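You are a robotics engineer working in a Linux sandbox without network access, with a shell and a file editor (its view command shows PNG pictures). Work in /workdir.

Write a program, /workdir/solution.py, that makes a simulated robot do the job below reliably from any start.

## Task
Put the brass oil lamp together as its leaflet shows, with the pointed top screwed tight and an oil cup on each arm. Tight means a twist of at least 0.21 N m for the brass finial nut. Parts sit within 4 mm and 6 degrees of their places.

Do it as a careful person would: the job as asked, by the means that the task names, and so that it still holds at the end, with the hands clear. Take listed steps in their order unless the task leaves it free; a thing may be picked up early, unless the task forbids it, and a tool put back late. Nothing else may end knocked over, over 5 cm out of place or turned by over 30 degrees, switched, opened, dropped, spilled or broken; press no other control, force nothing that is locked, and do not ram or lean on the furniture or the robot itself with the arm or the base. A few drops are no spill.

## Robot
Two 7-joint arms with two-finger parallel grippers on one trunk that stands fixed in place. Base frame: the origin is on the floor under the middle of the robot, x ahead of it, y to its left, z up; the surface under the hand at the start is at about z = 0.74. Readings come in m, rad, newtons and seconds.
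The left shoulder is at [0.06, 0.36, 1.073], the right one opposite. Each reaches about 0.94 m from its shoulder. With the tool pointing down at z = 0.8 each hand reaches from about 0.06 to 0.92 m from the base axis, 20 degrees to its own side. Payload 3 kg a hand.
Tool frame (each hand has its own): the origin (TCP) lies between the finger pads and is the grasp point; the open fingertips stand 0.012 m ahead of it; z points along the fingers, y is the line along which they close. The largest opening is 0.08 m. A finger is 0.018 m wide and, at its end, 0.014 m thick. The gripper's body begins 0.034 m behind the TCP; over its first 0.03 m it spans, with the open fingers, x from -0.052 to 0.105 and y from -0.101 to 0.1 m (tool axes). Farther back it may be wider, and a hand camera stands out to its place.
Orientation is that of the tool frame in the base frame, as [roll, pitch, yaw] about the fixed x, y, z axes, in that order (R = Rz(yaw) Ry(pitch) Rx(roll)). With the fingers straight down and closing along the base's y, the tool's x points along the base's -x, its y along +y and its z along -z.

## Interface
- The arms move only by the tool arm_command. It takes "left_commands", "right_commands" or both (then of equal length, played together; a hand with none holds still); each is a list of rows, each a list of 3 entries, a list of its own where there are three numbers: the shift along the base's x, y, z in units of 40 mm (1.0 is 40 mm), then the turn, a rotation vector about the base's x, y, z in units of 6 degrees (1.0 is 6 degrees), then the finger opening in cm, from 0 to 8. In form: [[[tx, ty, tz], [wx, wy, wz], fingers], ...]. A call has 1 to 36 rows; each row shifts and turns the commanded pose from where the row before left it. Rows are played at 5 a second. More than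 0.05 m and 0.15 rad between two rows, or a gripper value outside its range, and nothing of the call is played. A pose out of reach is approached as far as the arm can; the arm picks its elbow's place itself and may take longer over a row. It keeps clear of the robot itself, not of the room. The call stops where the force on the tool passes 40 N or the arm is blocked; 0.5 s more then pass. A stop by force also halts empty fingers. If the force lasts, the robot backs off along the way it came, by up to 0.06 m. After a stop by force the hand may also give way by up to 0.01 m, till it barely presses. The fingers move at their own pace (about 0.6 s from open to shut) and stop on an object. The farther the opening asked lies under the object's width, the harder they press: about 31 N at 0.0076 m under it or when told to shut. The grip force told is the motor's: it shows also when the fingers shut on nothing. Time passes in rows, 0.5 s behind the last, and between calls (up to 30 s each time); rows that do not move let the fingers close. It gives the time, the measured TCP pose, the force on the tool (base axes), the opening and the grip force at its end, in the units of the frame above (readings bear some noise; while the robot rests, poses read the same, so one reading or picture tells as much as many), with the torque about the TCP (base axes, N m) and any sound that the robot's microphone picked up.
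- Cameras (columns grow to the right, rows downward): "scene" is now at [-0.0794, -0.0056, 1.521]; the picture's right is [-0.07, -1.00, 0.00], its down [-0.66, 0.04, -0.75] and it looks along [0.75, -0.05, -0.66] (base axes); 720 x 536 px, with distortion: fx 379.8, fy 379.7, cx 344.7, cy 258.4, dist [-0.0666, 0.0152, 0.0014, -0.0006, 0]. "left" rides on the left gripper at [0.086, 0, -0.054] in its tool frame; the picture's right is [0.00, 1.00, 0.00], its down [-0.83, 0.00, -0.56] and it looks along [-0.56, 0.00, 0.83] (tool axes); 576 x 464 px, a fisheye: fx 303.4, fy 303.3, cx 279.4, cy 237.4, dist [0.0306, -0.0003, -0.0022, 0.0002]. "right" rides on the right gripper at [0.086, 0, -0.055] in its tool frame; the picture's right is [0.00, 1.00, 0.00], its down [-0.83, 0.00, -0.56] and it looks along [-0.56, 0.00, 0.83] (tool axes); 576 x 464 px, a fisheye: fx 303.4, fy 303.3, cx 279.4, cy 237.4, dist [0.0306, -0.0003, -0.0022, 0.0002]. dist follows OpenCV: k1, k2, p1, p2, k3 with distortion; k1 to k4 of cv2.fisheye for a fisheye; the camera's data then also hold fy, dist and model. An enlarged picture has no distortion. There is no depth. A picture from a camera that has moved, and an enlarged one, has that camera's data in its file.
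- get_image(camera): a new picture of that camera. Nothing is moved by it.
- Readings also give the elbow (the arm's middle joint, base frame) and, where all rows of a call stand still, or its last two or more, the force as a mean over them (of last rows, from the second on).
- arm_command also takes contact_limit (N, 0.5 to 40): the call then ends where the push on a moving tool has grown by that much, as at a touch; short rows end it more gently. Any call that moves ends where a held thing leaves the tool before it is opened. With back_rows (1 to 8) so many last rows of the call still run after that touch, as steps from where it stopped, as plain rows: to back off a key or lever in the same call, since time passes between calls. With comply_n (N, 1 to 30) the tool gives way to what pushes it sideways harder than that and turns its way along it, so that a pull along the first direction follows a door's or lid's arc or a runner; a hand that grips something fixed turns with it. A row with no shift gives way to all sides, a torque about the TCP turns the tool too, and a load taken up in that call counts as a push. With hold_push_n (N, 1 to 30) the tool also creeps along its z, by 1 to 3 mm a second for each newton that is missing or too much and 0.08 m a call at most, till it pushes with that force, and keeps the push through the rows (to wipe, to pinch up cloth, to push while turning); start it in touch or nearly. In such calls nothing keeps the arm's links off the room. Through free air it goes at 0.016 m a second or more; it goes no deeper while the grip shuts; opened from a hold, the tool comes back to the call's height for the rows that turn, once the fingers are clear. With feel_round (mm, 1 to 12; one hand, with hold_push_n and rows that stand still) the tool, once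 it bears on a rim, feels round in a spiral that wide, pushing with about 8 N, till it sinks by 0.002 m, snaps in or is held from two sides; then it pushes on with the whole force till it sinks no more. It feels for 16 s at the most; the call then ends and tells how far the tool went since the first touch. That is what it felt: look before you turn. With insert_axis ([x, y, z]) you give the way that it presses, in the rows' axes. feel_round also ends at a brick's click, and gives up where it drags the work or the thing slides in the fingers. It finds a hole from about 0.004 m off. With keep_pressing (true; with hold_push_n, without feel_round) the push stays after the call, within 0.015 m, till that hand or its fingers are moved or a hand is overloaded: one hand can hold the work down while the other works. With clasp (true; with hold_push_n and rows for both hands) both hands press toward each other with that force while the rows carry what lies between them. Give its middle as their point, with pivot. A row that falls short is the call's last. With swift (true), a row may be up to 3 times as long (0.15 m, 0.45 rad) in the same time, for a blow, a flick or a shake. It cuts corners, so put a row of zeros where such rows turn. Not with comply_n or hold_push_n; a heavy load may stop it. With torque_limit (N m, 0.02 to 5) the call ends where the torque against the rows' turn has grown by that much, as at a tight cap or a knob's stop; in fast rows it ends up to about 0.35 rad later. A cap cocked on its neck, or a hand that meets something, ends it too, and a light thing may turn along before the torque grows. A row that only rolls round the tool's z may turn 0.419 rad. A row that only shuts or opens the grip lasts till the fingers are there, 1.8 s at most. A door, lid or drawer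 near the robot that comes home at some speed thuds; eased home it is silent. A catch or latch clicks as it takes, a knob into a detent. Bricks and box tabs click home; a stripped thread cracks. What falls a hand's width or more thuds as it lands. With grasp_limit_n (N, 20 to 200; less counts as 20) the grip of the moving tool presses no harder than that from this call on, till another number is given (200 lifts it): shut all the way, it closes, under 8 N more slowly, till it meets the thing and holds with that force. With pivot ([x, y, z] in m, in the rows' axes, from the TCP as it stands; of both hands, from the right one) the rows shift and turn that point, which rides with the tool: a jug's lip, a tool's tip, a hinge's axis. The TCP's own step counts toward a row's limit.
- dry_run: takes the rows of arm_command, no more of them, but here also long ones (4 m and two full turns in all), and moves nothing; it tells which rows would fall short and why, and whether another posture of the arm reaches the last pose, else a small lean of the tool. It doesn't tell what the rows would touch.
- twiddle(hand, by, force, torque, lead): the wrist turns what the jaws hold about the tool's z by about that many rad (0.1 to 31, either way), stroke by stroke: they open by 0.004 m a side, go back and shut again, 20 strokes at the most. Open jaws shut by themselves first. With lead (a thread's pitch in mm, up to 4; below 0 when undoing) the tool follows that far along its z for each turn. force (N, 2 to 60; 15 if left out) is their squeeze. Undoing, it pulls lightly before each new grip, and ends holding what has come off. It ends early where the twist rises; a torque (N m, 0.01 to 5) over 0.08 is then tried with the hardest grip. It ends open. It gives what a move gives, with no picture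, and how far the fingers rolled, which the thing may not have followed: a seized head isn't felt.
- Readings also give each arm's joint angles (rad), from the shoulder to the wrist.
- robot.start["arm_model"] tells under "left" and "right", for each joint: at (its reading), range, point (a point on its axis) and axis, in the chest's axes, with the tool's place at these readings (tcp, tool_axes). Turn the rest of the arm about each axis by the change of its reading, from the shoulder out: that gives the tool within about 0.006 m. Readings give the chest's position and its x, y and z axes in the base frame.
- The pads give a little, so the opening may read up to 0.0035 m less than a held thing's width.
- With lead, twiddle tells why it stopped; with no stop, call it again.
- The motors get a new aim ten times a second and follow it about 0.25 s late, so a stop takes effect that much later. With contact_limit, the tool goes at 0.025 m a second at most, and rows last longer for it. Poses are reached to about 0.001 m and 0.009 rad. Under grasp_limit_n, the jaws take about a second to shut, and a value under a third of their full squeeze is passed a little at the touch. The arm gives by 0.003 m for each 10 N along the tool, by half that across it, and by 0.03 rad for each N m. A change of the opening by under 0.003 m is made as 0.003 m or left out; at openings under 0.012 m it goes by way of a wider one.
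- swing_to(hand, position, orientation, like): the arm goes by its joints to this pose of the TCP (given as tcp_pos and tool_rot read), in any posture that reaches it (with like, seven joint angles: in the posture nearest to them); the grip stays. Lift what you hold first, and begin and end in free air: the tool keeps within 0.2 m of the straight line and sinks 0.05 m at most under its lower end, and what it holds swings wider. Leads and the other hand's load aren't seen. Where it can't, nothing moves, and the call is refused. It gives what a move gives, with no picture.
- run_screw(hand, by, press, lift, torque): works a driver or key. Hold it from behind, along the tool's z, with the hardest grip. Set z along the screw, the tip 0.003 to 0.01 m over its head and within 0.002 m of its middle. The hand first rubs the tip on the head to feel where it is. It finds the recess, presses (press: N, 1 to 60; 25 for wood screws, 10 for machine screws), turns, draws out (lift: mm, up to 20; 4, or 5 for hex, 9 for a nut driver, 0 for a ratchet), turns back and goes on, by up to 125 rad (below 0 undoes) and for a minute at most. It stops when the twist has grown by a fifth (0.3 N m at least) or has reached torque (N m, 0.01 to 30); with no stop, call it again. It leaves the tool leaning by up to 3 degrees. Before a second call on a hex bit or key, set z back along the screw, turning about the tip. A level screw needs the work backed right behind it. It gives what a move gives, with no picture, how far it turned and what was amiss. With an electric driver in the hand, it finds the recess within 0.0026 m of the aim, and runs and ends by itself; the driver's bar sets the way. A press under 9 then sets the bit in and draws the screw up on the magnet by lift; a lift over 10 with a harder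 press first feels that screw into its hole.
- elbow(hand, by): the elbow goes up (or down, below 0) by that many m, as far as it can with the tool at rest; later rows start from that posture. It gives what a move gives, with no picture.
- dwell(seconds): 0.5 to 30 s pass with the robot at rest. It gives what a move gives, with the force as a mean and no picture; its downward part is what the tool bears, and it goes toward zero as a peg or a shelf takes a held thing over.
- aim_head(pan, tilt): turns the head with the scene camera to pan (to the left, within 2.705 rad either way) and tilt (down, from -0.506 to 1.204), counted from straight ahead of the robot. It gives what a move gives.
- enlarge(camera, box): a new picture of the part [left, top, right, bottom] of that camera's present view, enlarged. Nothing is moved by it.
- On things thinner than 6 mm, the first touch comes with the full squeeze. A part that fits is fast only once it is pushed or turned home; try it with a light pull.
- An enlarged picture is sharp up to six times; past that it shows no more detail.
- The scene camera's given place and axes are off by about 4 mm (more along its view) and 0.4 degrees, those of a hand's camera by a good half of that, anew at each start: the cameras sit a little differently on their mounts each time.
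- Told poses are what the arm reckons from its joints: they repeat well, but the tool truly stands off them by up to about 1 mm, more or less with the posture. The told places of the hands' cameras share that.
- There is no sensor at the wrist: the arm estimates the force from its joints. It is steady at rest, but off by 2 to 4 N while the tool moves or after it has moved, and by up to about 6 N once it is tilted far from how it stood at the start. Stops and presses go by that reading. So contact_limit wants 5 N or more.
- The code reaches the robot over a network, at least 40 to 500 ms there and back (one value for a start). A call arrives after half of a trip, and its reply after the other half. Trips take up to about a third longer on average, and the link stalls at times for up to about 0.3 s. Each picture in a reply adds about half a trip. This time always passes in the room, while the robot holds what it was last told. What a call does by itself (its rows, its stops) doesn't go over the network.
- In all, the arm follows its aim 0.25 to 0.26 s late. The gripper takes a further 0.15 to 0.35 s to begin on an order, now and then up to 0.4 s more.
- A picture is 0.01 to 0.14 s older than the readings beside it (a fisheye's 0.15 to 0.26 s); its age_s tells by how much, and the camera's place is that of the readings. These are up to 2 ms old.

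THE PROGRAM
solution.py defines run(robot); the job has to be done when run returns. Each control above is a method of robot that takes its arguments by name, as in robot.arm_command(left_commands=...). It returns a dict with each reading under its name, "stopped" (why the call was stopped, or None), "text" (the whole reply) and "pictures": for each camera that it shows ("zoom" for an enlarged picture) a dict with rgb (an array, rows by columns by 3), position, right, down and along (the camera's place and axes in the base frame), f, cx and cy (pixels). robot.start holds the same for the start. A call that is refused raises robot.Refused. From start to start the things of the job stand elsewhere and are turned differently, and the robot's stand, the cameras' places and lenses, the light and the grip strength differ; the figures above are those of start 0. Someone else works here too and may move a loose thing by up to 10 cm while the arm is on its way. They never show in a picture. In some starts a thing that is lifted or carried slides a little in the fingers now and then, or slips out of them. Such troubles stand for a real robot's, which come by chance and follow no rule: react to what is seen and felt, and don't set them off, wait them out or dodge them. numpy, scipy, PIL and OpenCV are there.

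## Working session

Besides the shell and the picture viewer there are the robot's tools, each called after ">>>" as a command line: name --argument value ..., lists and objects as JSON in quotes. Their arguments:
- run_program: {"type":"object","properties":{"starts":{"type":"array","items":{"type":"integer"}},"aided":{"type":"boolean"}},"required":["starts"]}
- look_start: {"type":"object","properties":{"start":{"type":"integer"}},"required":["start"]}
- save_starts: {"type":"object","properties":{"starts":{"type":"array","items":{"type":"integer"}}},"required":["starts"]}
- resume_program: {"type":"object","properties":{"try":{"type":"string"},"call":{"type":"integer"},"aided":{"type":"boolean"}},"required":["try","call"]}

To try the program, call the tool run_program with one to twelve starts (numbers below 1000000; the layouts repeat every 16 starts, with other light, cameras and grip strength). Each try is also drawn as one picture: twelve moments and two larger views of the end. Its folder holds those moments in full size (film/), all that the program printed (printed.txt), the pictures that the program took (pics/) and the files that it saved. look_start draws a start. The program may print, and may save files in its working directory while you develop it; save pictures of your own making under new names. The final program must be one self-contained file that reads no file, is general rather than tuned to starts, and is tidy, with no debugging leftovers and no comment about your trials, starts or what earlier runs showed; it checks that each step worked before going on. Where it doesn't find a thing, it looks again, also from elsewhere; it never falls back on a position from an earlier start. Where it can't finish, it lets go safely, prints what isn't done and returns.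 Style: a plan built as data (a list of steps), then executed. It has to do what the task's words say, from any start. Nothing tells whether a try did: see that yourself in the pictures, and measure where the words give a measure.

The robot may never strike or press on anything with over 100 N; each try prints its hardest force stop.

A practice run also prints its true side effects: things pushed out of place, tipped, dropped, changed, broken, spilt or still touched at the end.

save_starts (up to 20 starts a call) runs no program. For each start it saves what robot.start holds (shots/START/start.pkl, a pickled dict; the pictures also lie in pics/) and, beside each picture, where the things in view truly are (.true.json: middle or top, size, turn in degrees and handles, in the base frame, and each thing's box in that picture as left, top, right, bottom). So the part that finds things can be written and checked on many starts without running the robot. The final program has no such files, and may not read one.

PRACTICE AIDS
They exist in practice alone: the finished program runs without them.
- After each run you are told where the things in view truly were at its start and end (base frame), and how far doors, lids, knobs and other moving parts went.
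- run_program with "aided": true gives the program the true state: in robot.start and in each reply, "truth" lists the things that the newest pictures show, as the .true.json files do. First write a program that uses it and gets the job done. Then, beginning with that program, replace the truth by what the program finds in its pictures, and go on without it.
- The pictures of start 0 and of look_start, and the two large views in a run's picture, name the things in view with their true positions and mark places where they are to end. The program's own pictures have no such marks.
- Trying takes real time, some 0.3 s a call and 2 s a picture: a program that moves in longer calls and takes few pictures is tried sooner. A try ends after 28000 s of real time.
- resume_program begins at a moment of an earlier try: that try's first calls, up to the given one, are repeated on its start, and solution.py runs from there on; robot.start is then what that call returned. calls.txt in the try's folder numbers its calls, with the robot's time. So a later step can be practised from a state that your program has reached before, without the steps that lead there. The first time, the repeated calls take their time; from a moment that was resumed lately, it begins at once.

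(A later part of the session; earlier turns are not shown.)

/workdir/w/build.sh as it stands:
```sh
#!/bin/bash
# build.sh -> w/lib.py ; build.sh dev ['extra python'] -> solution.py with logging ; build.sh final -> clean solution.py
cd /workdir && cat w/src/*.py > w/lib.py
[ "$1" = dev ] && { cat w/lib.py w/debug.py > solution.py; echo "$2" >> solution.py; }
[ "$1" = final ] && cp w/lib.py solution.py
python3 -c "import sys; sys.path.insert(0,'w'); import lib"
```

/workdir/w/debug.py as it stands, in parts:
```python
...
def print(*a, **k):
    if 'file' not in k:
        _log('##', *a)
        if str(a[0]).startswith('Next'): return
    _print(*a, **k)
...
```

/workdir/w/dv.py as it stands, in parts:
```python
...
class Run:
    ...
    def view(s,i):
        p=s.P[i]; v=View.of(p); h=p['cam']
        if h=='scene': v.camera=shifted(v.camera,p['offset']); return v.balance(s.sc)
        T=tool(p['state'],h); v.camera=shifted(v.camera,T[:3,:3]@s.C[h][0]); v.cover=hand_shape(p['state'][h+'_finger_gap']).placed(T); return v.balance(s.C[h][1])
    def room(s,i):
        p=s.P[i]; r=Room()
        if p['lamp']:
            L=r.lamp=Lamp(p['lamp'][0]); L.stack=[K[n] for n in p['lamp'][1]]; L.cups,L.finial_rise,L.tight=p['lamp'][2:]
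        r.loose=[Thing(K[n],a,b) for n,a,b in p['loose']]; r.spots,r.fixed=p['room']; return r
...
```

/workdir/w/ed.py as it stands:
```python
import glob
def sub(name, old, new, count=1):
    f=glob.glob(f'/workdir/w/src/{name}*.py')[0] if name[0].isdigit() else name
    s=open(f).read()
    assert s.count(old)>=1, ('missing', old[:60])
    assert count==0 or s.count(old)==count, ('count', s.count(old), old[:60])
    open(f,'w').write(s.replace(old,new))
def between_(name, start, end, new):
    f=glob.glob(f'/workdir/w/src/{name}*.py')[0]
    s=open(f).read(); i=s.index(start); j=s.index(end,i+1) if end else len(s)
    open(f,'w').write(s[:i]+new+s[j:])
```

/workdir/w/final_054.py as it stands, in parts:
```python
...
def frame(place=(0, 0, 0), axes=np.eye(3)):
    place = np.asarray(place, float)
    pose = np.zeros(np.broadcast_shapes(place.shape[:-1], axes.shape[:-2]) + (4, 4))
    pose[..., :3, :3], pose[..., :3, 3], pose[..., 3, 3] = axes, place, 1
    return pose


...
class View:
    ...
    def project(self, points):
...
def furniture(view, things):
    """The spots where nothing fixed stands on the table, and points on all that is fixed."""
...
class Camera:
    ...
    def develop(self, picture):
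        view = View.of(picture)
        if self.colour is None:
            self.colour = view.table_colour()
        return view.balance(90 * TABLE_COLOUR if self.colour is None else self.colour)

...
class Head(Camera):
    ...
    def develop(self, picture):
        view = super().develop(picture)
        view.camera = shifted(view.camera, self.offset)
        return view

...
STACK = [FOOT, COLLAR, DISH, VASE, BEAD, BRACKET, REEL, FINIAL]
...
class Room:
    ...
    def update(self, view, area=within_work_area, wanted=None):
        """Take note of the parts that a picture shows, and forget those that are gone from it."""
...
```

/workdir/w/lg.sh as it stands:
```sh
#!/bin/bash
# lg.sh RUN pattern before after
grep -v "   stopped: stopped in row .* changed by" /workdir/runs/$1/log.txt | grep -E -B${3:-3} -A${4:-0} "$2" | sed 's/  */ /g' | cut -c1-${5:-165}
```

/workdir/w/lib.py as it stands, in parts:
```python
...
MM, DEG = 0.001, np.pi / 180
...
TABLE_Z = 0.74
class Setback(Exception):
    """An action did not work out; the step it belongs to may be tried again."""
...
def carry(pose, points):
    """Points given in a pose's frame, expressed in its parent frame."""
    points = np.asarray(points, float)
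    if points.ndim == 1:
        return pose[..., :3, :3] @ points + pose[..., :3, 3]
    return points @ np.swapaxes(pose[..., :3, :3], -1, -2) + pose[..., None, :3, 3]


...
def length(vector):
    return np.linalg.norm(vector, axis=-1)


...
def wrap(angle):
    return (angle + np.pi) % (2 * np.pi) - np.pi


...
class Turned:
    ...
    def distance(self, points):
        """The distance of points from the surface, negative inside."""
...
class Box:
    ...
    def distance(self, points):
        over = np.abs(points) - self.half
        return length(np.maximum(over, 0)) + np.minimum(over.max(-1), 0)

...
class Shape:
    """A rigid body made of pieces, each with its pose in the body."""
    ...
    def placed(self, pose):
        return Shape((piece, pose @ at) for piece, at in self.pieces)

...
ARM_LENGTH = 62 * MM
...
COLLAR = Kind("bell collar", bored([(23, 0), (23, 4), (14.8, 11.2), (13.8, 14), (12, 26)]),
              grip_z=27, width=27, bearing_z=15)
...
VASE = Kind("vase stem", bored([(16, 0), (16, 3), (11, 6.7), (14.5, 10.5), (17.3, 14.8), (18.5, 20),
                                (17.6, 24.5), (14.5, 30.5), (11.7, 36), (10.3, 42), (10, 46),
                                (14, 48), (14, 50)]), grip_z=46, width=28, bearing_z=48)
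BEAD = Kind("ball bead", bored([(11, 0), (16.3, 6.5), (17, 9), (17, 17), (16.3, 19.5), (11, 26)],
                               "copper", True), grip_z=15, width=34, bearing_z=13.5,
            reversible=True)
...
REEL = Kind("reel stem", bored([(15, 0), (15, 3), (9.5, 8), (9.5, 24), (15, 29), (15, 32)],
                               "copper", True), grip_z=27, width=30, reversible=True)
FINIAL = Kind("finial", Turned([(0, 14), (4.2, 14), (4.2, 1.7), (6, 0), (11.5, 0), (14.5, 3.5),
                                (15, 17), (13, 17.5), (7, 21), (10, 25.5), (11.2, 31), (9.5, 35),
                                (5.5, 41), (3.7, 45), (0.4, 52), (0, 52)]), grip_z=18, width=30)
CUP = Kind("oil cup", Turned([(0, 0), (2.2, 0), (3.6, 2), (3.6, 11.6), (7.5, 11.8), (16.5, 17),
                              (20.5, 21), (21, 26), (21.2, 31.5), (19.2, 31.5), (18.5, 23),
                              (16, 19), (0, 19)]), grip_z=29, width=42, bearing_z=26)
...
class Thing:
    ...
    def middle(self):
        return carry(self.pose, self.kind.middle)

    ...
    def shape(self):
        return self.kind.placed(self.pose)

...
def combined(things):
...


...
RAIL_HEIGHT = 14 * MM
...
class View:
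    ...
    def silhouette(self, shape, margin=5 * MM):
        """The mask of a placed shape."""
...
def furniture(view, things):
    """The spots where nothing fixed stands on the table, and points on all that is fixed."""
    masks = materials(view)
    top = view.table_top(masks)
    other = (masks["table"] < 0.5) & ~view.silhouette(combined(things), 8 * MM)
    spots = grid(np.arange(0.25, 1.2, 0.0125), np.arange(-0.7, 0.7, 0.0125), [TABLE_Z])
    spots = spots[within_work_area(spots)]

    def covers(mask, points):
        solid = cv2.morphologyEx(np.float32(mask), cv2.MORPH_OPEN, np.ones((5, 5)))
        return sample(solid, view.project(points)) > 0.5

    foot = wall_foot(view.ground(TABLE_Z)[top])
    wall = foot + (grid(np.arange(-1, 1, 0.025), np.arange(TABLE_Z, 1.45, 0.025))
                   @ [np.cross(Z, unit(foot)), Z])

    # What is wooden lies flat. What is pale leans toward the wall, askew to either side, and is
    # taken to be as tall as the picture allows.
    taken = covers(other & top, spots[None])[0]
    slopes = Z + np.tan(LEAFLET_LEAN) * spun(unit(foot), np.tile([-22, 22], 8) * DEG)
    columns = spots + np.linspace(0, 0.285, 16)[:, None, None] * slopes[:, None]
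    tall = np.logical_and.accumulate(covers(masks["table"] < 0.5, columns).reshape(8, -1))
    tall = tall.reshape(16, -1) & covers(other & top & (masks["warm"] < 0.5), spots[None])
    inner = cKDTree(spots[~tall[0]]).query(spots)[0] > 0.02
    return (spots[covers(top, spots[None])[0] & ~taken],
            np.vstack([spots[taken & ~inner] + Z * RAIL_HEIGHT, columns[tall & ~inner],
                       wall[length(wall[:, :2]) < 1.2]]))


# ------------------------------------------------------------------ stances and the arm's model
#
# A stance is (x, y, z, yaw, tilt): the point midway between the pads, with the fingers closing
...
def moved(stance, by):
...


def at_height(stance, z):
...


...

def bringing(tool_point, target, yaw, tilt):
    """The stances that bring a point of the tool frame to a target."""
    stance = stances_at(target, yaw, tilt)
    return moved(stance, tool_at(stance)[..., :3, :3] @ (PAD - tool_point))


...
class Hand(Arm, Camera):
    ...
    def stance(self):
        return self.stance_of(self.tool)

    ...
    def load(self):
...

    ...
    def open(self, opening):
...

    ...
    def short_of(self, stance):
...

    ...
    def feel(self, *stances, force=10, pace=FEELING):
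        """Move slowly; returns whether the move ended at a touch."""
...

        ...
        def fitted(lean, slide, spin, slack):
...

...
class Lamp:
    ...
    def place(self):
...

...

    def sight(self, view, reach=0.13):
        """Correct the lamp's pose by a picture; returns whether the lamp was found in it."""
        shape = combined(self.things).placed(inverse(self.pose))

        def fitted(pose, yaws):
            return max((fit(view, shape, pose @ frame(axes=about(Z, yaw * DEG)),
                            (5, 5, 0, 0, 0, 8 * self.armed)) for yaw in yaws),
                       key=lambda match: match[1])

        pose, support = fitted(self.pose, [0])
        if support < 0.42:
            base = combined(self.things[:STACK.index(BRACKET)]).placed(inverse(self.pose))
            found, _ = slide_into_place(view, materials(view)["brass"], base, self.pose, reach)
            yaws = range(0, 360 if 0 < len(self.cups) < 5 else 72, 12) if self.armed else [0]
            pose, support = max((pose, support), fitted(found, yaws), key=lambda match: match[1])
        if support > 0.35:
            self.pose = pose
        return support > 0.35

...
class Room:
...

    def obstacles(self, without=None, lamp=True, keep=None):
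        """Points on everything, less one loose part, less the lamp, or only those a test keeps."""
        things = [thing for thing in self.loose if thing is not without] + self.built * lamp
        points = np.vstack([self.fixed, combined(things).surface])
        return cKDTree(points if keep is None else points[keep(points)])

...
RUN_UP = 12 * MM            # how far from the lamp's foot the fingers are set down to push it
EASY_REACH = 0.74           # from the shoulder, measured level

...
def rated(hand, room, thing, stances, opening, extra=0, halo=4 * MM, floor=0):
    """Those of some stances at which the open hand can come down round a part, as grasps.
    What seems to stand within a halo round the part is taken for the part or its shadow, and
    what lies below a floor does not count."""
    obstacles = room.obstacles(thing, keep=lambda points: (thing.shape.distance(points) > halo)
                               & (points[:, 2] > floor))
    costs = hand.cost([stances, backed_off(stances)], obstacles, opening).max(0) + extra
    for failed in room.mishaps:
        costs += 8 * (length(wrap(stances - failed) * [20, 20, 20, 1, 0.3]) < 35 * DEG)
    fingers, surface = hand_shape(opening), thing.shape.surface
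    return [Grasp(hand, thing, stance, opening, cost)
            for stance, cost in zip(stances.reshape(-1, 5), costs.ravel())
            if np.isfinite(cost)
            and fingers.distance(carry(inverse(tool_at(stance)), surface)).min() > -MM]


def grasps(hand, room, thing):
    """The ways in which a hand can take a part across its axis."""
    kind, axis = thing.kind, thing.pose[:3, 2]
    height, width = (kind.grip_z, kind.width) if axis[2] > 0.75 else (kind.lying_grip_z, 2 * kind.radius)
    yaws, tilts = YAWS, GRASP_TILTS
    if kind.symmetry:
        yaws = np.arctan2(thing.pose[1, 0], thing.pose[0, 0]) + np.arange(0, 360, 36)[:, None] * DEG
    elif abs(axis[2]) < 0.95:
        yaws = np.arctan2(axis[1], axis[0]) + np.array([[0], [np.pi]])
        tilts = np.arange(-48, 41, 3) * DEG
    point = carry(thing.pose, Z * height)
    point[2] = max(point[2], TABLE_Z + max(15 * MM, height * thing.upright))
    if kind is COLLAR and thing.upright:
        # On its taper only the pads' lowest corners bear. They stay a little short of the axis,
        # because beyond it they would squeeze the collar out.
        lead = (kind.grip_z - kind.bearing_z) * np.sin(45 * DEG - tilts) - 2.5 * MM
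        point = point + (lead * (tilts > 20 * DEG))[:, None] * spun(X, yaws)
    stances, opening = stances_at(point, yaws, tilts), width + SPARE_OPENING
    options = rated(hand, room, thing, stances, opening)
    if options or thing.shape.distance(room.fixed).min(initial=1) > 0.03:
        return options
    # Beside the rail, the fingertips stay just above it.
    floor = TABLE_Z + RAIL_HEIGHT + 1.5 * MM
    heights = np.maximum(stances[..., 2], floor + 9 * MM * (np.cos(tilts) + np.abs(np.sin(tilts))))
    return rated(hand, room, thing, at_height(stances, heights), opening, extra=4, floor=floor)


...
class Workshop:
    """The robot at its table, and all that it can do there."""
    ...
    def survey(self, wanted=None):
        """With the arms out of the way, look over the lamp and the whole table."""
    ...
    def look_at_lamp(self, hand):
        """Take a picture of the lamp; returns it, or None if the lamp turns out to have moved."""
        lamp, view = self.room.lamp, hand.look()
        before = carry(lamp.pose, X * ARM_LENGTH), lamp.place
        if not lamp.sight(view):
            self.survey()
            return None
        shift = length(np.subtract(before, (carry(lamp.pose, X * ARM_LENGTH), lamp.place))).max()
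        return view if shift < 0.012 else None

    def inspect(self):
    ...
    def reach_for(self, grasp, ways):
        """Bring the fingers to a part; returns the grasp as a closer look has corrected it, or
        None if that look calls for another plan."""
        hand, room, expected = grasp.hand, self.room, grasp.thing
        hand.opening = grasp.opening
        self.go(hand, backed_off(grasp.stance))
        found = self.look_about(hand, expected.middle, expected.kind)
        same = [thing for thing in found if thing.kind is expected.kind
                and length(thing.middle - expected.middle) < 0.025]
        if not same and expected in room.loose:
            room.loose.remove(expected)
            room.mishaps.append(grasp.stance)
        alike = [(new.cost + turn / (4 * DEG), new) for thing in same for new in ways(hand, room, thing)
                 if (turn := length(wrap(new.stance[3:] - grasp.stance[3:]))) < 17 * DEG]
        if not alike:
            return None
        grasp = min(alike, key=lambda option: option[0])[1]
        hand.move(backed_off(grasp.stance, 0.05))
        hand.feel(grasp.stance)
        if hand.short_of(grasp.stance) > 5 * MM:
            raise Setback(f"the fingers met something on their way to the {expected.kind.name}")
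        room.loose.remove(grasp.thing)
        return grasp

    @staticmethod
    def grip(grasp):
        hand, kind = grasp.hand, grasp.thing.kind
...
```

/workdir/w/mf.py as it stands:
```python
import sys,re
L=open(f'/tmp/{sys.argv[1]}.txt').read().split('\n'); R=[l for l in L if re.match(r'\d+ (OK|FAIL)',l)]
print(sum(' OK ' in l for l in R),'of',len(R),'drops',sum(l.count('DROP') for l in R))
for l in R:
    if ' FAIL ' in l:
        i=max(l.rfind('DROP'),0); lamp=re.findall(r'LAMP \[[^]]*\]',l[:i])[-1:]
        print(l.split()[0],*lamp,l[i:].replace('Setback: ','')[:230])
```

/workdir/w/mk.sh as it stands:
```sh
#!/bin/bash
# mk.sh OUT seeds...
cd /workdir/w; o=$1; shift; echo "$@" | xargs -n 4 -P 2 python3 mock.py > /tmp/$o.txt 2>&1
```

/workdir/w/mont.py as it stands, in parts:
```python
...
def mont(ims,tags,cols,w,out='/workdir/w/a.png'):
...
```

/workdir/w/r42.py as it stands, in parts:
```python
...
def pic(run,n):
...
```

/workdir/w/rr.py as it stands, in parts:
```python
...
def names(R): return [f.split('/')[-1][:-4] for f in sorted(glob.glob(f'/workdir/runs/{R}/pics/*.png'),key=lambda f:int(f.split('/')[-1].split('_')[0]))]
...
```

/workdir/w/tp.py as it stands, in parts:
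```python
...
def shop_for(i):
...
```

```bash
cd /workdir/w; grep -n "^def fit" -A12 src/30* | head -24; python3 - <<'E'
from ed import sub
sub('30','''    other = (masks["table"] < 0.5) & ~view.silhouette(combined(things), 8 * MM)
''','''    parts = view.silhouette(combined(things), 8 * MM)
    other = (masks["table"] < 0.5) & ~parts
''')
sub('30','''    inner = cKDTree(spots[~tall[0]]).query(spots)[0] > 0.02
''','''    inner = cKDTree(spots[~tall[0]]).query(spots)[0] > 0.02

    # The rail goes straight on behind a part that hides a stretch of it.
    wood = spots[covers(other & top & (masks["warm"] > 0.5), spots[None])[0]]
    wood = wood[cKDTree(wood).query_ball_point(wood, 0.06, return_length=True) > 10]
    midway = wood[cKDTree(wood).query_pairs(0.15, output_type="ndarray")].mean(1)
    taken |= (cKDTree(midway).query(spots)[0] < MM) & covers(masks["table"] < 0.5, spots[None])[0]
''')
sub('30','''    parts = view.silhouette(combined(things), 8 * MM)
    other = (masks["table"] < 0.5) & ~parts
''','''    other = (masks["table"] < 0.5) & ~view.silhouette(combined(things), 8 * MM)
''')
sub('60','''    def sight(self, view, reach=0.13):''','''    def sight(self, view, reach=0.13, cover=Shape([])):''')
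sub('60','''                            (5, 5, 0, 0, 0, 8 * self.armed)) for yaw in yaws),''','''                            (5, 5, 0, 0, 0, 8 * self.armed), cover) for yaw in yaws),''')
sub('60','''            pose, support = max((pose, support), fitted(found, yaws), key=lambda match: match[1])
''','''            elsewhere = fitted(found, yaws)
            if elsewhere[1] > support + 0.03:
                pose, support = elsewhere
''')
sub('60','''    def obstacles(self,''','''    def by_the_rail(self, thing):
        return thing.shape.distance(self.fixed).min(initial=1) < 0.03

    def obstacles(self,''')
sub('70','''    if options or thing.shape.distance(room.fixed).min(initial=1) > 0.03:
''','''    if options or not room.by_the_rail(thing):
''')
sub('70','''    floor = TABLE_Z + RAIL_HEIGHT + 1.5 * MM
    heights = np.maximum(stances[..., 2], floor + 9 * MM * (np.cos(tilts) + np.abs(np.sin(tilts))))
    return rated(hand, room, thing, at_height(stances, heights), opening, extra=4, floor=floor)
''','''    heights = np.maximum(stances[..., 2], ABOVE_RAIL + tip_depth(tilts))
    return rated(hand, room, thing, at_height(stances, heights), opening, extra=4, floor=ABOVE_RAIL)
''')
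sub('70','''EASY_REACH = 0.74 ''','''ABOVE_RAIL = TABLE_Z + RAIL_HEIGHT + 1.5 * MM
EASY_REACH = 0.74 ''')
sub('70','''    for failed in room.mishaps:
        costs += 8 * (length(wrap(stances - failed) * [20, 20, 20, 1, 0.3]) < 35 * DEG)
''','''    failures = sum(length(wrap(stances - failed) * [20, 20, 20, 1, 0.3]) < 35 * DEG
                   for failed in room.mishaps)
    costs += np.where(failures < 3, 8 * failures, np.inf)
''')
sub('40','''def bringing(''','''def tip_depth(tilt):
    """How far the fingertips' lowest corners lie below the pads' middle."""
    return 9 * MM * (np.cos(tilt) + np.abs(np.sin(tilt)))


def bringing(''')
sub('80','''        if hand.short_of(grasp.stance) > 5 * MM:
            raise Setback(f"the fingers met something on their way to the {expected.kind.name}")
''','''        if hand.short_of(grasp.stance) > 5 * MM:
            # If a fingertip has come down on the rail, the part is taken from just above that.
            raised = at_height(grasp.stance, ABOVE_RAIL + tip_depth(grasp.stance[4]))
            if not (room.by_the_rail(grasp.thing) and -MM < raised[2] - hand.stance[2] < 6 * MM):
                raise Setback(f"the fingers met something on their way to the {expected.kind.name}")
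            hand.feel(at_height(hand.stance, raised[2] + MM), raised)
''')
sub('80','''        if not lamp.sight(view):
            self.survey()
            return None
        shift = length(np.subtract(before, (carry(lamp.pose, X * ARM_LENGTH), lamp.place))).max()
        return view if shift < 0.012 else None
''','''        seen = lamp.sight(view, cover=hand.load.placed(hand.tool))
        shift = length(np.subtract(before, (carry(lamp.pose, X * ARM_LENGTH), lamp.place))).max()
        if seen and shift < 0.012:
            return view
        if not seen or lamp.cups:
            self.survey()
        return None
''')
E
./build.sh; cat railtest.py; cat tp.py | head -30; ls ../shots | wc -l
```

```text
173:def fit(view, shape, pose, slack, cover=Shape([]), axes=None, reach=5 * MM, creases=0):
174-    """Move a shape until its edges meet those of the picture; returns its pose and its support.
175-
176-    slack tells how far it may well be off: in mm along, then in degrees about the given axes.
177-    creases is the weight of inner edges; at 1 all edges count alike, whatever their colours.
178-    """
179-    axes = frame(pose[:3, 3]) if axes is None else axes
180-    slack = np.array(slack, float) * np.repeat([MM, DEG], 3)
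181-    pixel = view.pixel_size(pose[:3, 3])
182-
183-    def motion(amounts):
184-        return axes @ frame(amounts[:3] * slack[:3], rot(amounts[3:] * slack[3:])) @ inverse(axes)
185-
--
275:def fit_resting(view, guess, cover):
276-    """The pose and support of a guessed part, fitted to the picture as it rests on the table."""
277-    lying = abs(guess.pose[2, 2]) < 0.99
278-    rise = 1.5 if guess.kind is CUP else 0.2 + 0.6 * lying
279-    slack = (6, 6, rise, 0, 0, 12 * (lying or guess.kind.symmetry > 0))
280-    return fit(view, guess.kind, guess.pose, slack, cover, frame(guess.middle), 3 * MM)
281-
282-
283-def settle(view, masks, guess, cover):
284-    """A guessed part fitted to the picture, and rated by its outline and its looks."""
TROUBLES=(Setback,)
def _run(robot):
    shop = Workshop(robot); shop.find_foot(); room = shop.room; rng = np.random.default_rng()
    rail = dict(centre=[0.814, -0.361, 0.747], yaw=-45) if room.lamp.place[1] < -.11 else dict(centre=[0.62, -0.281, 0.747], yaw=-90); RP = frame(rail['centre'], about(Z, rail['yaw'] * DEG))
    def safely(f):
        for _ in range(5):
            try: return f()
            except Setback as e:
                print('  SB', e)
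                with suppress(Setback): shop.stand_back(); shop.survey()
    _rf = Workshop.reach_for
    def rf(s, g, ways):
        r = _rf(s, g, ways); q = r or g
        print('  try', ways.__name__[:6], bool(r), 'z%.3f t%.0f c%.0f' % (q.stance[2], q.stance[4] / DEG, q.cost), 'at', carry(inverse(RP), q.thing.middle)[:2], 'ax', (RP[:3, :3].T @ q.thing.pose[:3, 2]).round(1)); return r
    Workshop.reach_for = rf
    for kind, n in ((CUP, 4), (REEL, 1), (BEAD, 1), (FINIAL, 1), (COLLAR, 1), (VASE, 1)):
        hand = safely(lambda: shop.fetch(kind))
        for _ in range(n):
            if not hand: break
            held = hand.held; best = []
            for _ in range(400):
                tilt = rng.uniform(-50, 42) * DEG; yaw = rng.uniform(0, 7); T = tool_at(stances_at(np.zeros(3), yaw, tilt))
                ax = RP[:3, :3].T @ (T @ held.pose)[:3, 2]
                if ax[2] > 0.75 or abs(ax[0]) < 0.7 * length(ax[:2]): continue
                S = carry(T, held.shape.surface) @ RP[:3, :3]; side = rng.choice([-1, 1])
                z = max(-S[:, 2].min() + 0.002, 0.030); low = S[S[:, 2] < S[:, 2].min() + 0.015]
                p = carry(RP, np.array([rng.uniform(-.1, .1), side * (0.022 - (side * low[:, 1]).min()), 0])); p[2] = TABLE_Z + z
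                best.append(stances_at(p, yaw, tilt))
            if not best: break
            best = np.array(best); c = hand.cost([best, backed_off(best), moved(best, Z * .04)], room.obstacles(keep=lambda p: p[:, 2] > .756), hand.gap + .03, hand.load).max(0)
            if not np.isfinite(c).any(): break
            st = best[c.argmin()]; print('LAY', kind.name)
            try: shop.go(hand, moved(st, Z * .04)); hand.feel(st, force=6); shop.let_go(hand, .03)
            except Setback as e: print('  lay SB', e)
            safely(lambda: (shop.stand_back(), shop.survey()))
            def only():
                if kind is CUP:
                    _s = shop.search
                    shop.search = lambda f, k: _s(lambda: [t for t in f() if length(t.middle - st[:3]) < .06], k)
                try: return shop.fetch(kind)
                finally: shop.__dict__.pop('search', None)
            hand = safely(only); print('  GOT' if hand else '  FAILED')
        safely(shop.stand_back)
# offline plan check on true layouts
from dv import *
import types,time,lib
def shop_for(i):
    s=pickle.load(open(f'/workdir/shots/{i}/start.pkl','rb'))
    return Workshop(types.SimpleNamespace(start=s)),s
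import json
def layout(i):
    T={}
    for f in glob.glob(f'/workdir/shots/{i}/pics/*.true.json')+glob.glob(f'/workdir/shots/{i}/*.true.json'):
        j=json.load(open(f))
        for t in (j if isinstance(j,list) else j['things']): T[tuple(t['centre'])]=t
    return list(T.values())
if __name__=='__main__':
  for i in sys.argv[1:]:
    t0=time.time(); shop,s=shop_for(i); room=shop.room; raw=layout(i); T=[t for t in map(true_thing,raw) if t]
    room.lamp=lamp=Lamp(frame([t for t in T if t.kind is FOOT][0].pose[:3,3])); room.loose=[t for t in T if t.kind is not FOOT]
    v=shop.head.develop(s['pictures']['scene']); room.spots,room.fixed=furniture(v,T)
    hull=ConvexHull(room.spots[:,:2]).equations; G=grid(np.arange(.25,1.2,.0125),np.arange(-.7,.7,.0125),[TABLE_Z]); G=G[(G[:,:2]@hull[:,:2].T+hull[:,2]).max(1)<1e-6]
    F=[]
    for t in raw:
        if 'rail' in t['name']: F.append(carry(frame(t['centre'],about(Z,t['yaw']*DEG)),grid(np.arange(-.12,.121,.01),[-.015,0,.015],[.007])))
    room.fixed=np.vstack(F+[room.fixed[room.fixed[:,0]>1.0],[[1.5,0,.74]]]); room.spots=G[cKDTree(room.fixed[:,:2]).query(G[:,:2])[0]>.01]
    out=[f'L{i} n{len(room.loose)} {lamp.place[:2].round(2)}']
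    def draw(hand,stance,st):
        lamp.pose=frame(st,lamp.pose[:3,:3]); out.append(f'MOVE{st[:2].round(2)}{hand.name[0]}{stance[4]/DEG:.0f}'); return True
    shop.draw_lamp=draw
    for kind in STACK[1:]+[CUP]*5:
        if kind is BRACKET: shop.place_lamp(); out.append('d=%.3f/%.3f'%tuple(h.distance(lamp.place) for h in shop.hands))
        c=sorted([t for t in room.loose if t.kind is kind],key=lambda c:-shop.lamp_hand.distance(c.middle))
45
```

```bash
cd /workdir/w; python3 - <<'E'
from rr import *
import importlib.util
sp=importlib.util.spec_from_file_location('old','final_054.py'); old=importlib.util.module_from_spec(sp); sys.modules['old']=old; sp.loader.exec_module(old)
w=np.zeros((0,3)); w=w[cKDTree(w).query_ball_point(w,.06,return_length=True)>10]; m=w[cKDTree(w).query_pairs(.15,output_type='ndarray')].mean(1); print('empty ok',cKDTree(m).query(np.zeros((2,3)))[0])
ims=[];T=[]
def cmp(R,n,shop,things,show):
    v=shop.head.develop(pic(R,n)); t0=time.time(); s1,f1=furniture(v,things); dt=time.time()-t0; s0,f0=old.furniture(v,things)
    new=f1[cKDTree(f0).query(f1)[0]>1e-4]
    print(R[-4:],len(new),*( (new.min(0)[:2].round(2),new.max(0)[:2].round(2)) if len(new) else ()),end=' | ')
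    if show:
        im=cv2.resize(pic(R,n)['rgb'],None,fx=3,fy=3); c=(v.project(new).mean(0)*3).astype(int) if len(new) else np.array([1400,800])
        for F,col in ((f0[f0[:,2]<.76],(0,255,0)),(new,(255,0,0))):
            for p in v.project(F): cv2.circle(im,tuple(int(x) for x in (p+.5)*3),2,col,-1)
        ims.append(im[c[1]-110:c[1]+110,c[0]-200:c[0]+200]); T.append(R[-4:])
for R in [f'054_start{s}' for s in range(9008,9020)]+[f'055_start{s}' for s in (9020,9021,9023,9038)]:
    s=int(R[-4:]); k=s if os.path.exists(f'../shots/{s}') else s%16
    shop,_=shop_for(k); shop.head.colour=None; room=shop.room; N=names(R)[3:]; shop.head.develop(pic(R,N[0]))
    for n in N[1:3]: room.update(shop.head.develop(pic(R,n)))
    cmp(R,N[0],shop,room.loose+room.built,s in (9010,9012,9020))
room.loose=[]; room.lamp.pose=frame([.724,.09,TABLE_Z]); room.lamp.stack=list(STACK)
room.update(shop.head.develop(pic(R,'405_zoom'))); cmp(R,'402_scene',shop,room.loose+room.built,1)
mont(ims,T,4,400)
E
```

```text
empty ok [inf inf]
9008 1 [ 0.61 -0.35] [ 0.61 -0.35] | 9009 0 | 9010 17 [ 0.81 -0.4 ] [ 0.86 -0.35] | 9011 4 [ 0.6  -0.19] [ 0.6 -0.1] | 9012 15 [ 0.6 -0.2] [ 0.64 -0.15] | 9013 3 [ 0.6  -0.23] [ 0.61 -0.21] | 9014 6 [ 0.6  -0.38] [ 0.6  -0.23] | 9015 20 [ 0.61 -0.24] [ 0.65 -0.03] | 9016 0 | 9017 4 [ 0.6 -0.2] [ 0.61 -0.18] | 9018 0 | 9019 0 | 9020 19 [ 0.6  -0.28] [ 0.64 -0.2 ] | 9021 15 [ 0.61 -0.3 ] [ 0.65 -0.25] | 9023 15 [ 0.63 -0.26] [ 0.66 -0.21] | 9038 10 [ 0.6  -0.45] [ 0.61 -0.26] | 9038 10 [ 0.6  -0.45] [ 0.61 -0.26] | 
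```

View /workdir/w/a.png

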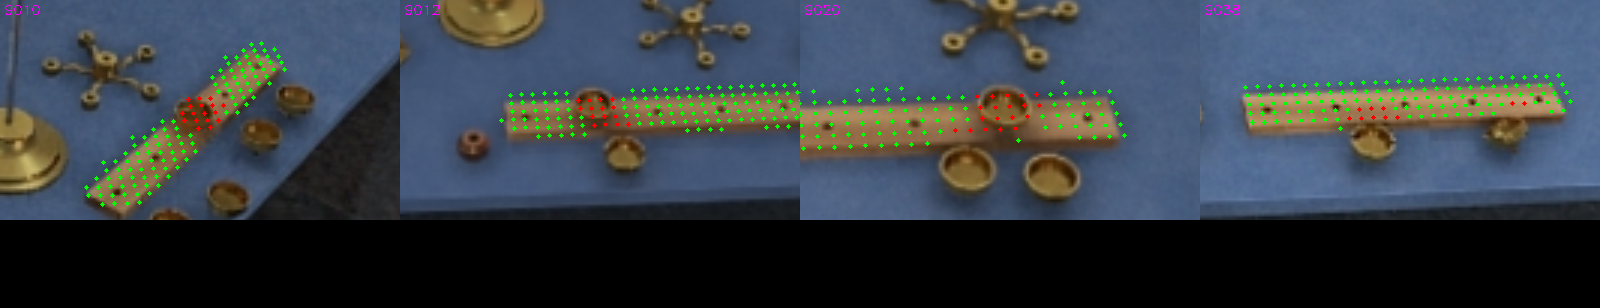

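```bash
cd /workdir/w
python3 - <<'E'
s=open('railtest.py').read()
s=s.replace("rail = dict(centre=[0.814, -0.361, 0.747], yaw=-45) if room.lamp.place[1] < -.11 else dict(centre=[0.62, -0.281, 0.747], yaw=-90)","rail = dict(centre=[0.62, -0.331 if room.lamp.place[1] < -.09 else -0.281, 0.747], yaw=-90)")
s=s.replace("((CUP, 4), (REEL, 1), (BEAD, 1), (FINIAL, 1), (COLLAR, 1), (VASE, 1))","((CUP, 6),)")
s=s.replace("abs(ax[0]) < 0.7 * length(ax[:2])","not 0.4 < abs(ax[0]) / length(ax[:2]) < 0.85")
s=s.replace("    Workshop.reach_for = rf\n","""    Workshop.reach_for = rf
    if rail['centre'][1] > -.3:
        _sv = shop.survey
        def sv(*a):
            _sv(*a)
            for t in room.loose: room.fixed = room.fixed[t.shape.distance(room.fixed) > .022]
        shop.survey = sv
""").replace("bool(r), 'z%.3f","bool(r), 'hand z%.3f' % q.hand.stance[2], 'z%.3f")
open('railtest2.py','w').write(s)
E
./build.sh dev "$(cat railtest2.py)"
```

```text
(no output)
```

>>> run_program --starts '[9038,9014]' --aided true

```text
start 9038: the program ran to its end; ended at 496 s after 152 calls; force stops 0; side effects: none; picture: runs/059_start9038/film.png
truly, at the start (base frame, m): brass lamp foot middle [0.781, -0.106, 0.859], turned 90.0 degrees; brass bell collar middle [0.674, 0.254, 0.753], turned 117.0 degrees; brass drip dish middle [0.655, 0.083, 0.753], turned 87.0 degrees; brass vase stem middle [0.786, 0.007, 0.765], turned -15.0 degrees; copper ball bead middle [0.843, 0.156, 0.753], turned 11.0 degrees; five-armed brass bracket middle [0.744, -0.308, 0.752], turned -95.0 degrees; copper reel stem middle [0.681, -0.158, 0.756], turned 78.0 degrees; brass oil cup middle [0.674, -0.085, 0.755], turned -6.0 degrees; brass oil cup middle [0.604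, -0.095, 0.755], turned 74.0 degrees; brass oil cup middle [0.56, -0.281, 0.755], turned -5.0 degrees; brass oil cup middle [0.546, -0.431, 0.755], turned 53.0 degrees; brass oil cup middle [0.793, -0.434, 0.755], turned -160.0 degrees; brass finial nut middle [0.748, 0.237, 0.752], turned 137.0 degrees; drilled cup rail middle [0.62, -0.331, 0.747], turned -90.0 degrees
truly, at the end (base frame, m): brass lamp foot middle [0.781, -0.106, 0.859], turned 90.0 degrees; brass bell collar middle [0.674, 0.254, 0.753], turned 117.0 degrees; brass drip dish middle [0.655, 0.083, 0.753], turned 87.0 degrees; brass vase stem middle [0.786, 0.007, 0.765], turned -15.0 degrees; copper ball bead middle [0.843, 0.156, 0.753], turned 11.0 degrees; five-armed brass bracket middle [0.744, -0.308, 0.752], turned -95.0 degrees; copper reel stem middle [0.681, -0.158, 0.756], turned 78.0 degrees; brass oil cup middle [0.674, -0.085, 0.755], turned -6.0 degrees; brass oil cup middle [0.604, -0.095, 0.755], turned 74.0 degrees; brass oil cup middle [0.56, -0.281, 0.755], turned -5.0 degrees; brass oil cup middle [0.546, -0.431, 0.755], turned 53.0 degrees; brass oil cup middle [0.566, -0.006, 0.755], turned -100.0 degrees; brass finial nut middle [0.748, 0.237, 0.752], turned 137.0 degrees
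  try grasps True hand z0.770 z0.769 t8 c0 at [0.103 0.173] ax [0. 0. 1.]
LAY oil cup
  try grasps True hand z0.768 z0.768 t-33 c4 at [-0.008  0.034] ax [-0.5  0.5  0.7]
  GOT
LAY oil cup
  try grasps True hand z0.768 z0.768 t-36 c4 at [0.085 0.033] ax [0.4 0.7 0.7]
  GOT
LAY oil cup
  try grasps True hand z0.769 z0.768 t-39 c4 at [0.093 0.034] ax [-0.6  0.5  0.7]
  GOT
LAY oil cup
  try grasps True hand z0.768 z0.768 t-39 c4 at [0.084 0.049] ax [ 0.3 -0.7 -0.7]
  GOT
LAY oil cup
  try grasps True hand z0.768 z0.768 t-39 c4 at [0.105 0.033] ax [0.6 0.5 0.7]
  GOT
LAY oil cup
  try grasps True hand z0.768 z0.768 t-39 c4 at [0.059 0.034] ax [0.5 0.5 0.7]
  GOT

start 9014: the program ran to its end; ended at 1333 s after 260 calls; force stops 0; side effects: none; picture: runs/059_start9014/film.png
truly, at the start (base frame, m): brass lamp foot middle [0.749, -0.069, 0.859], turned 169.0 degrees; brass bell collar middle [0.55, -0.128, 0.753], turned 158.0 degrees; brass drip dish middle [0.754, 0.114, 0.753], turned 107.0 degrees; brass vase stem middle [0.617, 0.006, 0.765], turned -17.0 degrees; copper ball bead middle [0.756, 0.24, 0.753], turned -73.0 degrees; five-armed brass bracket middle [0.812, -0.282, 0.752], turned -117.0 degrees; copper reel stem middle [0.691, 0.247, 0.756], turned 5.0 degrees; brass oil cup middle [0.577, 0.119, 0.755], turned -31.0 degrees; brass oil cup middle [0.66, -0.485, 0.755], turned 92.0 degrees; brass oil cup middle [0.85, -0.454, 0.755], turned -52.0 degrees; brass oil cup middle [0.551, -0.342, 0.755], turned 73.0 degrees; brass oil cup middle [0.548, -0.22, 0.755], turned 126.0 degrees; brass finial nut middle [0.858, 0.24, 0.752], turned 78.0 degrees; drilled cup rail middle [0.62, -0.281, 0.747], turned -90.0 degrees
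truly, at the end (base frame, m): 
  try grasps True hand z0.769 z0.769 t8 c0 at [0.173 0.229] ax [0. 0. 1.]
LAY oil cup
  try grasps True hand z0.768 z0.768 t-33 c5 at [0.063 0.034] ax [0.2 0.7 0.7]
  GOT
LAY oil cup
  try grasps True hand z0.769 z0.768 t-33 c4 at [0.027 0.035] ax [-0.1  0.7  0.7]
  GOT
LAY oil cup
  try grasps True hand z0.767 z0.768 t-33 c4 at [-0.021  0.033] ax [-0.4  0.6  0.7]
  GOT
LAY oil cup
  try grasps True hand z0.768 z0.768 t-36 c4 at [0.065 0.032] ax [0.4 0.5 0.7]
  SB the oil cup slipped out of the fingers
  SB the oil cup is nowhere to be seen
  SB the oil cup is nowhere to be seen
  SB the oil cup is nowhere to be seen
  SB the oil cup is nowhere to be seen
  FAILED
```

```bash
cd /workdir/w; ./lg.sh 059_start9014 "SETBACK in follow" 4 12 230 | grep -v "SWING\|ELBOW" | head -16
python3 - <<'E'
s=open('railtest2.py').read()
i=s.index("    if rail['centre'][1] > -.3:"); j=s.index("    for kind, n in")
s=s[:i]+"""    global grasps
    _gr = grasps
    def grasps(hand, room, thing):
        r = copy(room); r.fixed = r.fixed[r.fixed[:, 2] > .76]; return _gr(hand, r, thing)
"""+s[j:].replace("(CUP, 6)","(CUP, 5)").replace("st[:3]) < .06","st[:3]) < .16")
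open('railtest3.py','w').write(s)
E
./build.sh dev "$(cat railtest3.py)"
```

```text
 387.5 c106 p41 move r (0.6569 -0.3502 0.7680 y-40 t-36.2) off [-0.3 0.1 -0.1] F [-1. -1.3 1.1] gap 0.0619
 387.5 c106 p41 ## try grasps True hand z0.768 z0.768 t-36 c4 at [0.065 0.032] ax [0.4 0.5 0.7]
 390.1 c107 p41 shut 0.0401 20.2 [-1.2 -1.3 1. ]
 392.6 c108 p41 stopped: stopped in row 9 (right hand): the held thing left the tool; the commanded pose is now the measured one
 392.6 c108 p41 SETBACK in follow the oil cup slipped out of the fingers
 392.6 c108 p41 ## SB the oil cup slipped out of the fingers
 392.6 c108 p41 STAND_BACK 
 399.1 c110 p41 move r (0.3598 -0.5598 1.0798 y-30 t0.2) off [-0.2 0.2 -0.2] F [ 0.2 0.2 -0.7] gap 0.0498 q [-0.5 -0.6 -0.1 2.6 -0. 1.1 -0. ]
 399.1 c110 p41 SURVEY 
 400.8 c113 p43 sight True [ 0.747 -0.07 0.74 ] yaw 0.0 sup 0.66 
 400.8 c113 p43 evidence bell collar 0.21 
 400.8 c114 p44 found drip dish [0.751 0.112] 0.76; oil cup [0.575 0.119] 0.69; ball bead [0.754 0.238] 0.73; vase stem [0.615 0.006] 0.78; bell collar [ 0.549 -0.128] 0.79; finial(z-0.3 az10) [0.853 0.236] 0.76; reel stem [0.69 0
 400.8 c115 p45 found oil cup [ 0.657 -0.485] 0.73; oil cup [ 0.548 -0.342] 0.76; oil cup [ 0.546 -0.22 ] 0.72; oil cup(z-1.0 az0) [ 0.722 -0.387] 0.77; vase stem [0.615 0.006] 0.79; bell collar [ 0.549 -0.128] 0.79; bracket [ 0.8
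 400.8 c115 p45 SURVEY 
 412.6 c118 p47 sight True [ 0.747 -0.07 0.74 ] yaw 0.0 sup 0.66 
 412.6 c118 p47 evidence bell collar 0.21 
```

>>> run_program --starts '[9038]' --aided true

```text
start 9038: the program ran to its end; ended at 332 s after 113 calls; force stops 0; side effects: none; picture: runs/060_start9038/film.png
truly, at the start (base frame, m): brass lamp foot middle [0.781, -0.106, 0.859], turned 90.0 degrees; brass bell collar middle [0.674, 0.254, 0.753], turned 117.0 degrees; brass drip dish middle [0.655, 0.083, 0.753], turned 87.0 degrees; brass vase stem middle [0.786, 0.007, 0.765], turned -15.0 degrees; copper ball bead middle [0.843, 0.156, 0.753], turned 11.0 degrees; five-armed brass bracket middle [0.744, -0.308, 0.752], turned -95.0 degrees; copper reel stem middle [0.681, -0.158, 0.756], turned 78.0 degrees; brass oil cup middle [0.674, -0.085, 0.755], turned -6.0 degrees; brass oil cup middle [0.604, -0.095, 0.755], turned 74.0 degrees; brass oil cup middle [0.56, -0.281, 0.755], turned -5.0 degrees; brass oil cup middle [0.546, -0.431, 0.755], turned 53.0 degrees; brass oil cup middle [0.793, -0.434, 0.755], turned -160.0 degrees; brass finial nut middle [0.748, 0.237, 0.752], turned 137.0 degrees; drilled cup rail middle [0.62, -0.331, 0.747], turned -90.0 degrees
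truly, at the end (base frame, m): brass lamp foot middle [0.781, -0.106, 0.859], turned 90.0 degrees; brass bell collar middle [0.674, 0.254, 0.753], turned 117.0 degrees; brass drip dish middle [0.655, 0.083, 0.753], turned 87.0 degrees; brass vase stem middle [0.786, 0.007, 0.765], turned -15.0 degrees; copper ball bead middle [0.843, 0.156, 0.753], turned 11.0 degrees; five-armed brass bracket middle [0.744, -0.308, 0.752], turned -95.0 degrees; copper reel stem middle [0.681, -0.158, 0.756], turned 78.0 degrees; brass oil cup middle [0.674, -0.085, 0.755], turned -6.0 degrees; brass oil cup middle [0.604, -0.095, 0.755], turned 74.0 degrees; brass oil cup middle [0.584, -0.345, 0.752], turned 136.0 degrees; brass oil cup middle [0.563, -0.011, 0.755], turned 113.0 degrees; brass oil cup middle [0.653, -0.406, 0.753], turned 47.0 degrees; brass finial nut middle [0.748, 0.237, 0.752], turned 137.0 degrees
  try grasps True hand z0.769 z0.769 t8 c0 at [0.103 0.173] ax [0. 0. 1.]
LAY oil cup
  lay SB the oil cup slipped out of the fingers
  try grasps True hand z0.760 z0.760 t-39 c1 at [0.136 0.097] ax [-0.7 -0.1 -0.7]
  GOT
LAY oil cup
  try grasps True hand z0.759 z0.759 t-30 c0 at [0.095 0.051] ax [-0.3  0.7  0.7]
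  GOT
LAY oil cup
  try grasps True hand z0.767 z0.759 t-39 c1 at [0.075 0.032] ax [0.5 0.6 0.7]
  GOT
LAY oil cup
  try grasps True hand z0.770 z0.769 t32 c0 at [-0.051 -0.061] ax [0. 0. 1.]
  GOT
LAY oil cup
  try grasps True hand z0.769 z0.769 t8 c0 at [ 0.1   -0.075] ax [0. 0. 1.]
  GOT
```

```bash
cd /workdir/w; ./build.sh final; cp ../solution.py final_061.py; awk 'length>105' ../solution.py; diff final_054.py ../solution.py | grep '^>' ; ./mk.sh m $(seq 0 15); python3 mf.py m | cut -c1-220 | tail
```

```text
> 
>     # The rail goes straight on behind a part that hides a stretch of it.
>     wood = spots[covers(other & top & (masks["warm"] > 0.5), spots[None])[0]]
>     wood = wood[cKDTree(wood).query_ball_point(wood, 0.06, return_length=True) > 10]
>     midway = wood[cKDTree(wood).query_pairs(0.15, output_type="ndarray")].mean(1)
>     taken |= (cKDTree(midway).query(spots)[0] < MM) & covers(masks["table"] < 0.5, spots[None])[0]
> def tip_depth(tilt):
>     """How far the fingertips' lowest corners lie below the pads' middle."""
>     return 9 * MM * (np.cos(tilt) + np.abs(np.sin(tilt)))
> 
> 
>     def sight(self, view, reach=0.13, cover=Shape([])):
>                             (5, 5, 0, 0, 0, 8 * self.armed), cover) for yaw in yaws),
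>             elsewhere = fitted(found, yaws)
>             if elsewhere[1] > support + 0.03:
>                 pose, support = elsewhere
>     def by_the_rail(self, thing):
>         return thing.shape.distance(self.fixed).min(initial=1) < 0.03
> 
> ABOVE_RAIL = TABLE_Z + RAIL_HEIGHT + 1.5 * MM
>     failures = sum(length(wrap(stances - failed) * [20, 20, 20, 1, 0.3]) < 35 * DEG
>                    for failed in room.mishaps)
>     costs += np.where(failures < 3, 8 * failures, np.inf)
>     if options or not room.by_the_rail(thing):
>     heights = np.maximum(stances[..., 2], ABOVE_RAIL + tip_depth(tilts))
>     return rated(hand, room, thing, at_height(stances, heights), opening, extra=4, floor=ABOVE_RAIL)
>         seen = lamp.sight(view, cover=hand.load.placed(hand.tool))
>         if seen and shift < 0.012:
>             return view
>         if not seen or lamp.cups:
>             self.survey()
>         return None
>             # If a fingertip has come down on the rail, the part is taken from just above that.
>             raised = at_height(grasp.stance, ABOVE_RAIL + tip_depth(grasp.stance[4]))
>             if not (room.by_the_rail(grasp.thing) and -MM < raised[2] - hand.stance[2] < 6 * MM):
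>                 raise Setback(f"the fingers met something on their way to the {expected.kind.name}")
>             hand.feel(at_height(hand.stance, raised[2] + MM), raised)
16 of 16 drops 0
```

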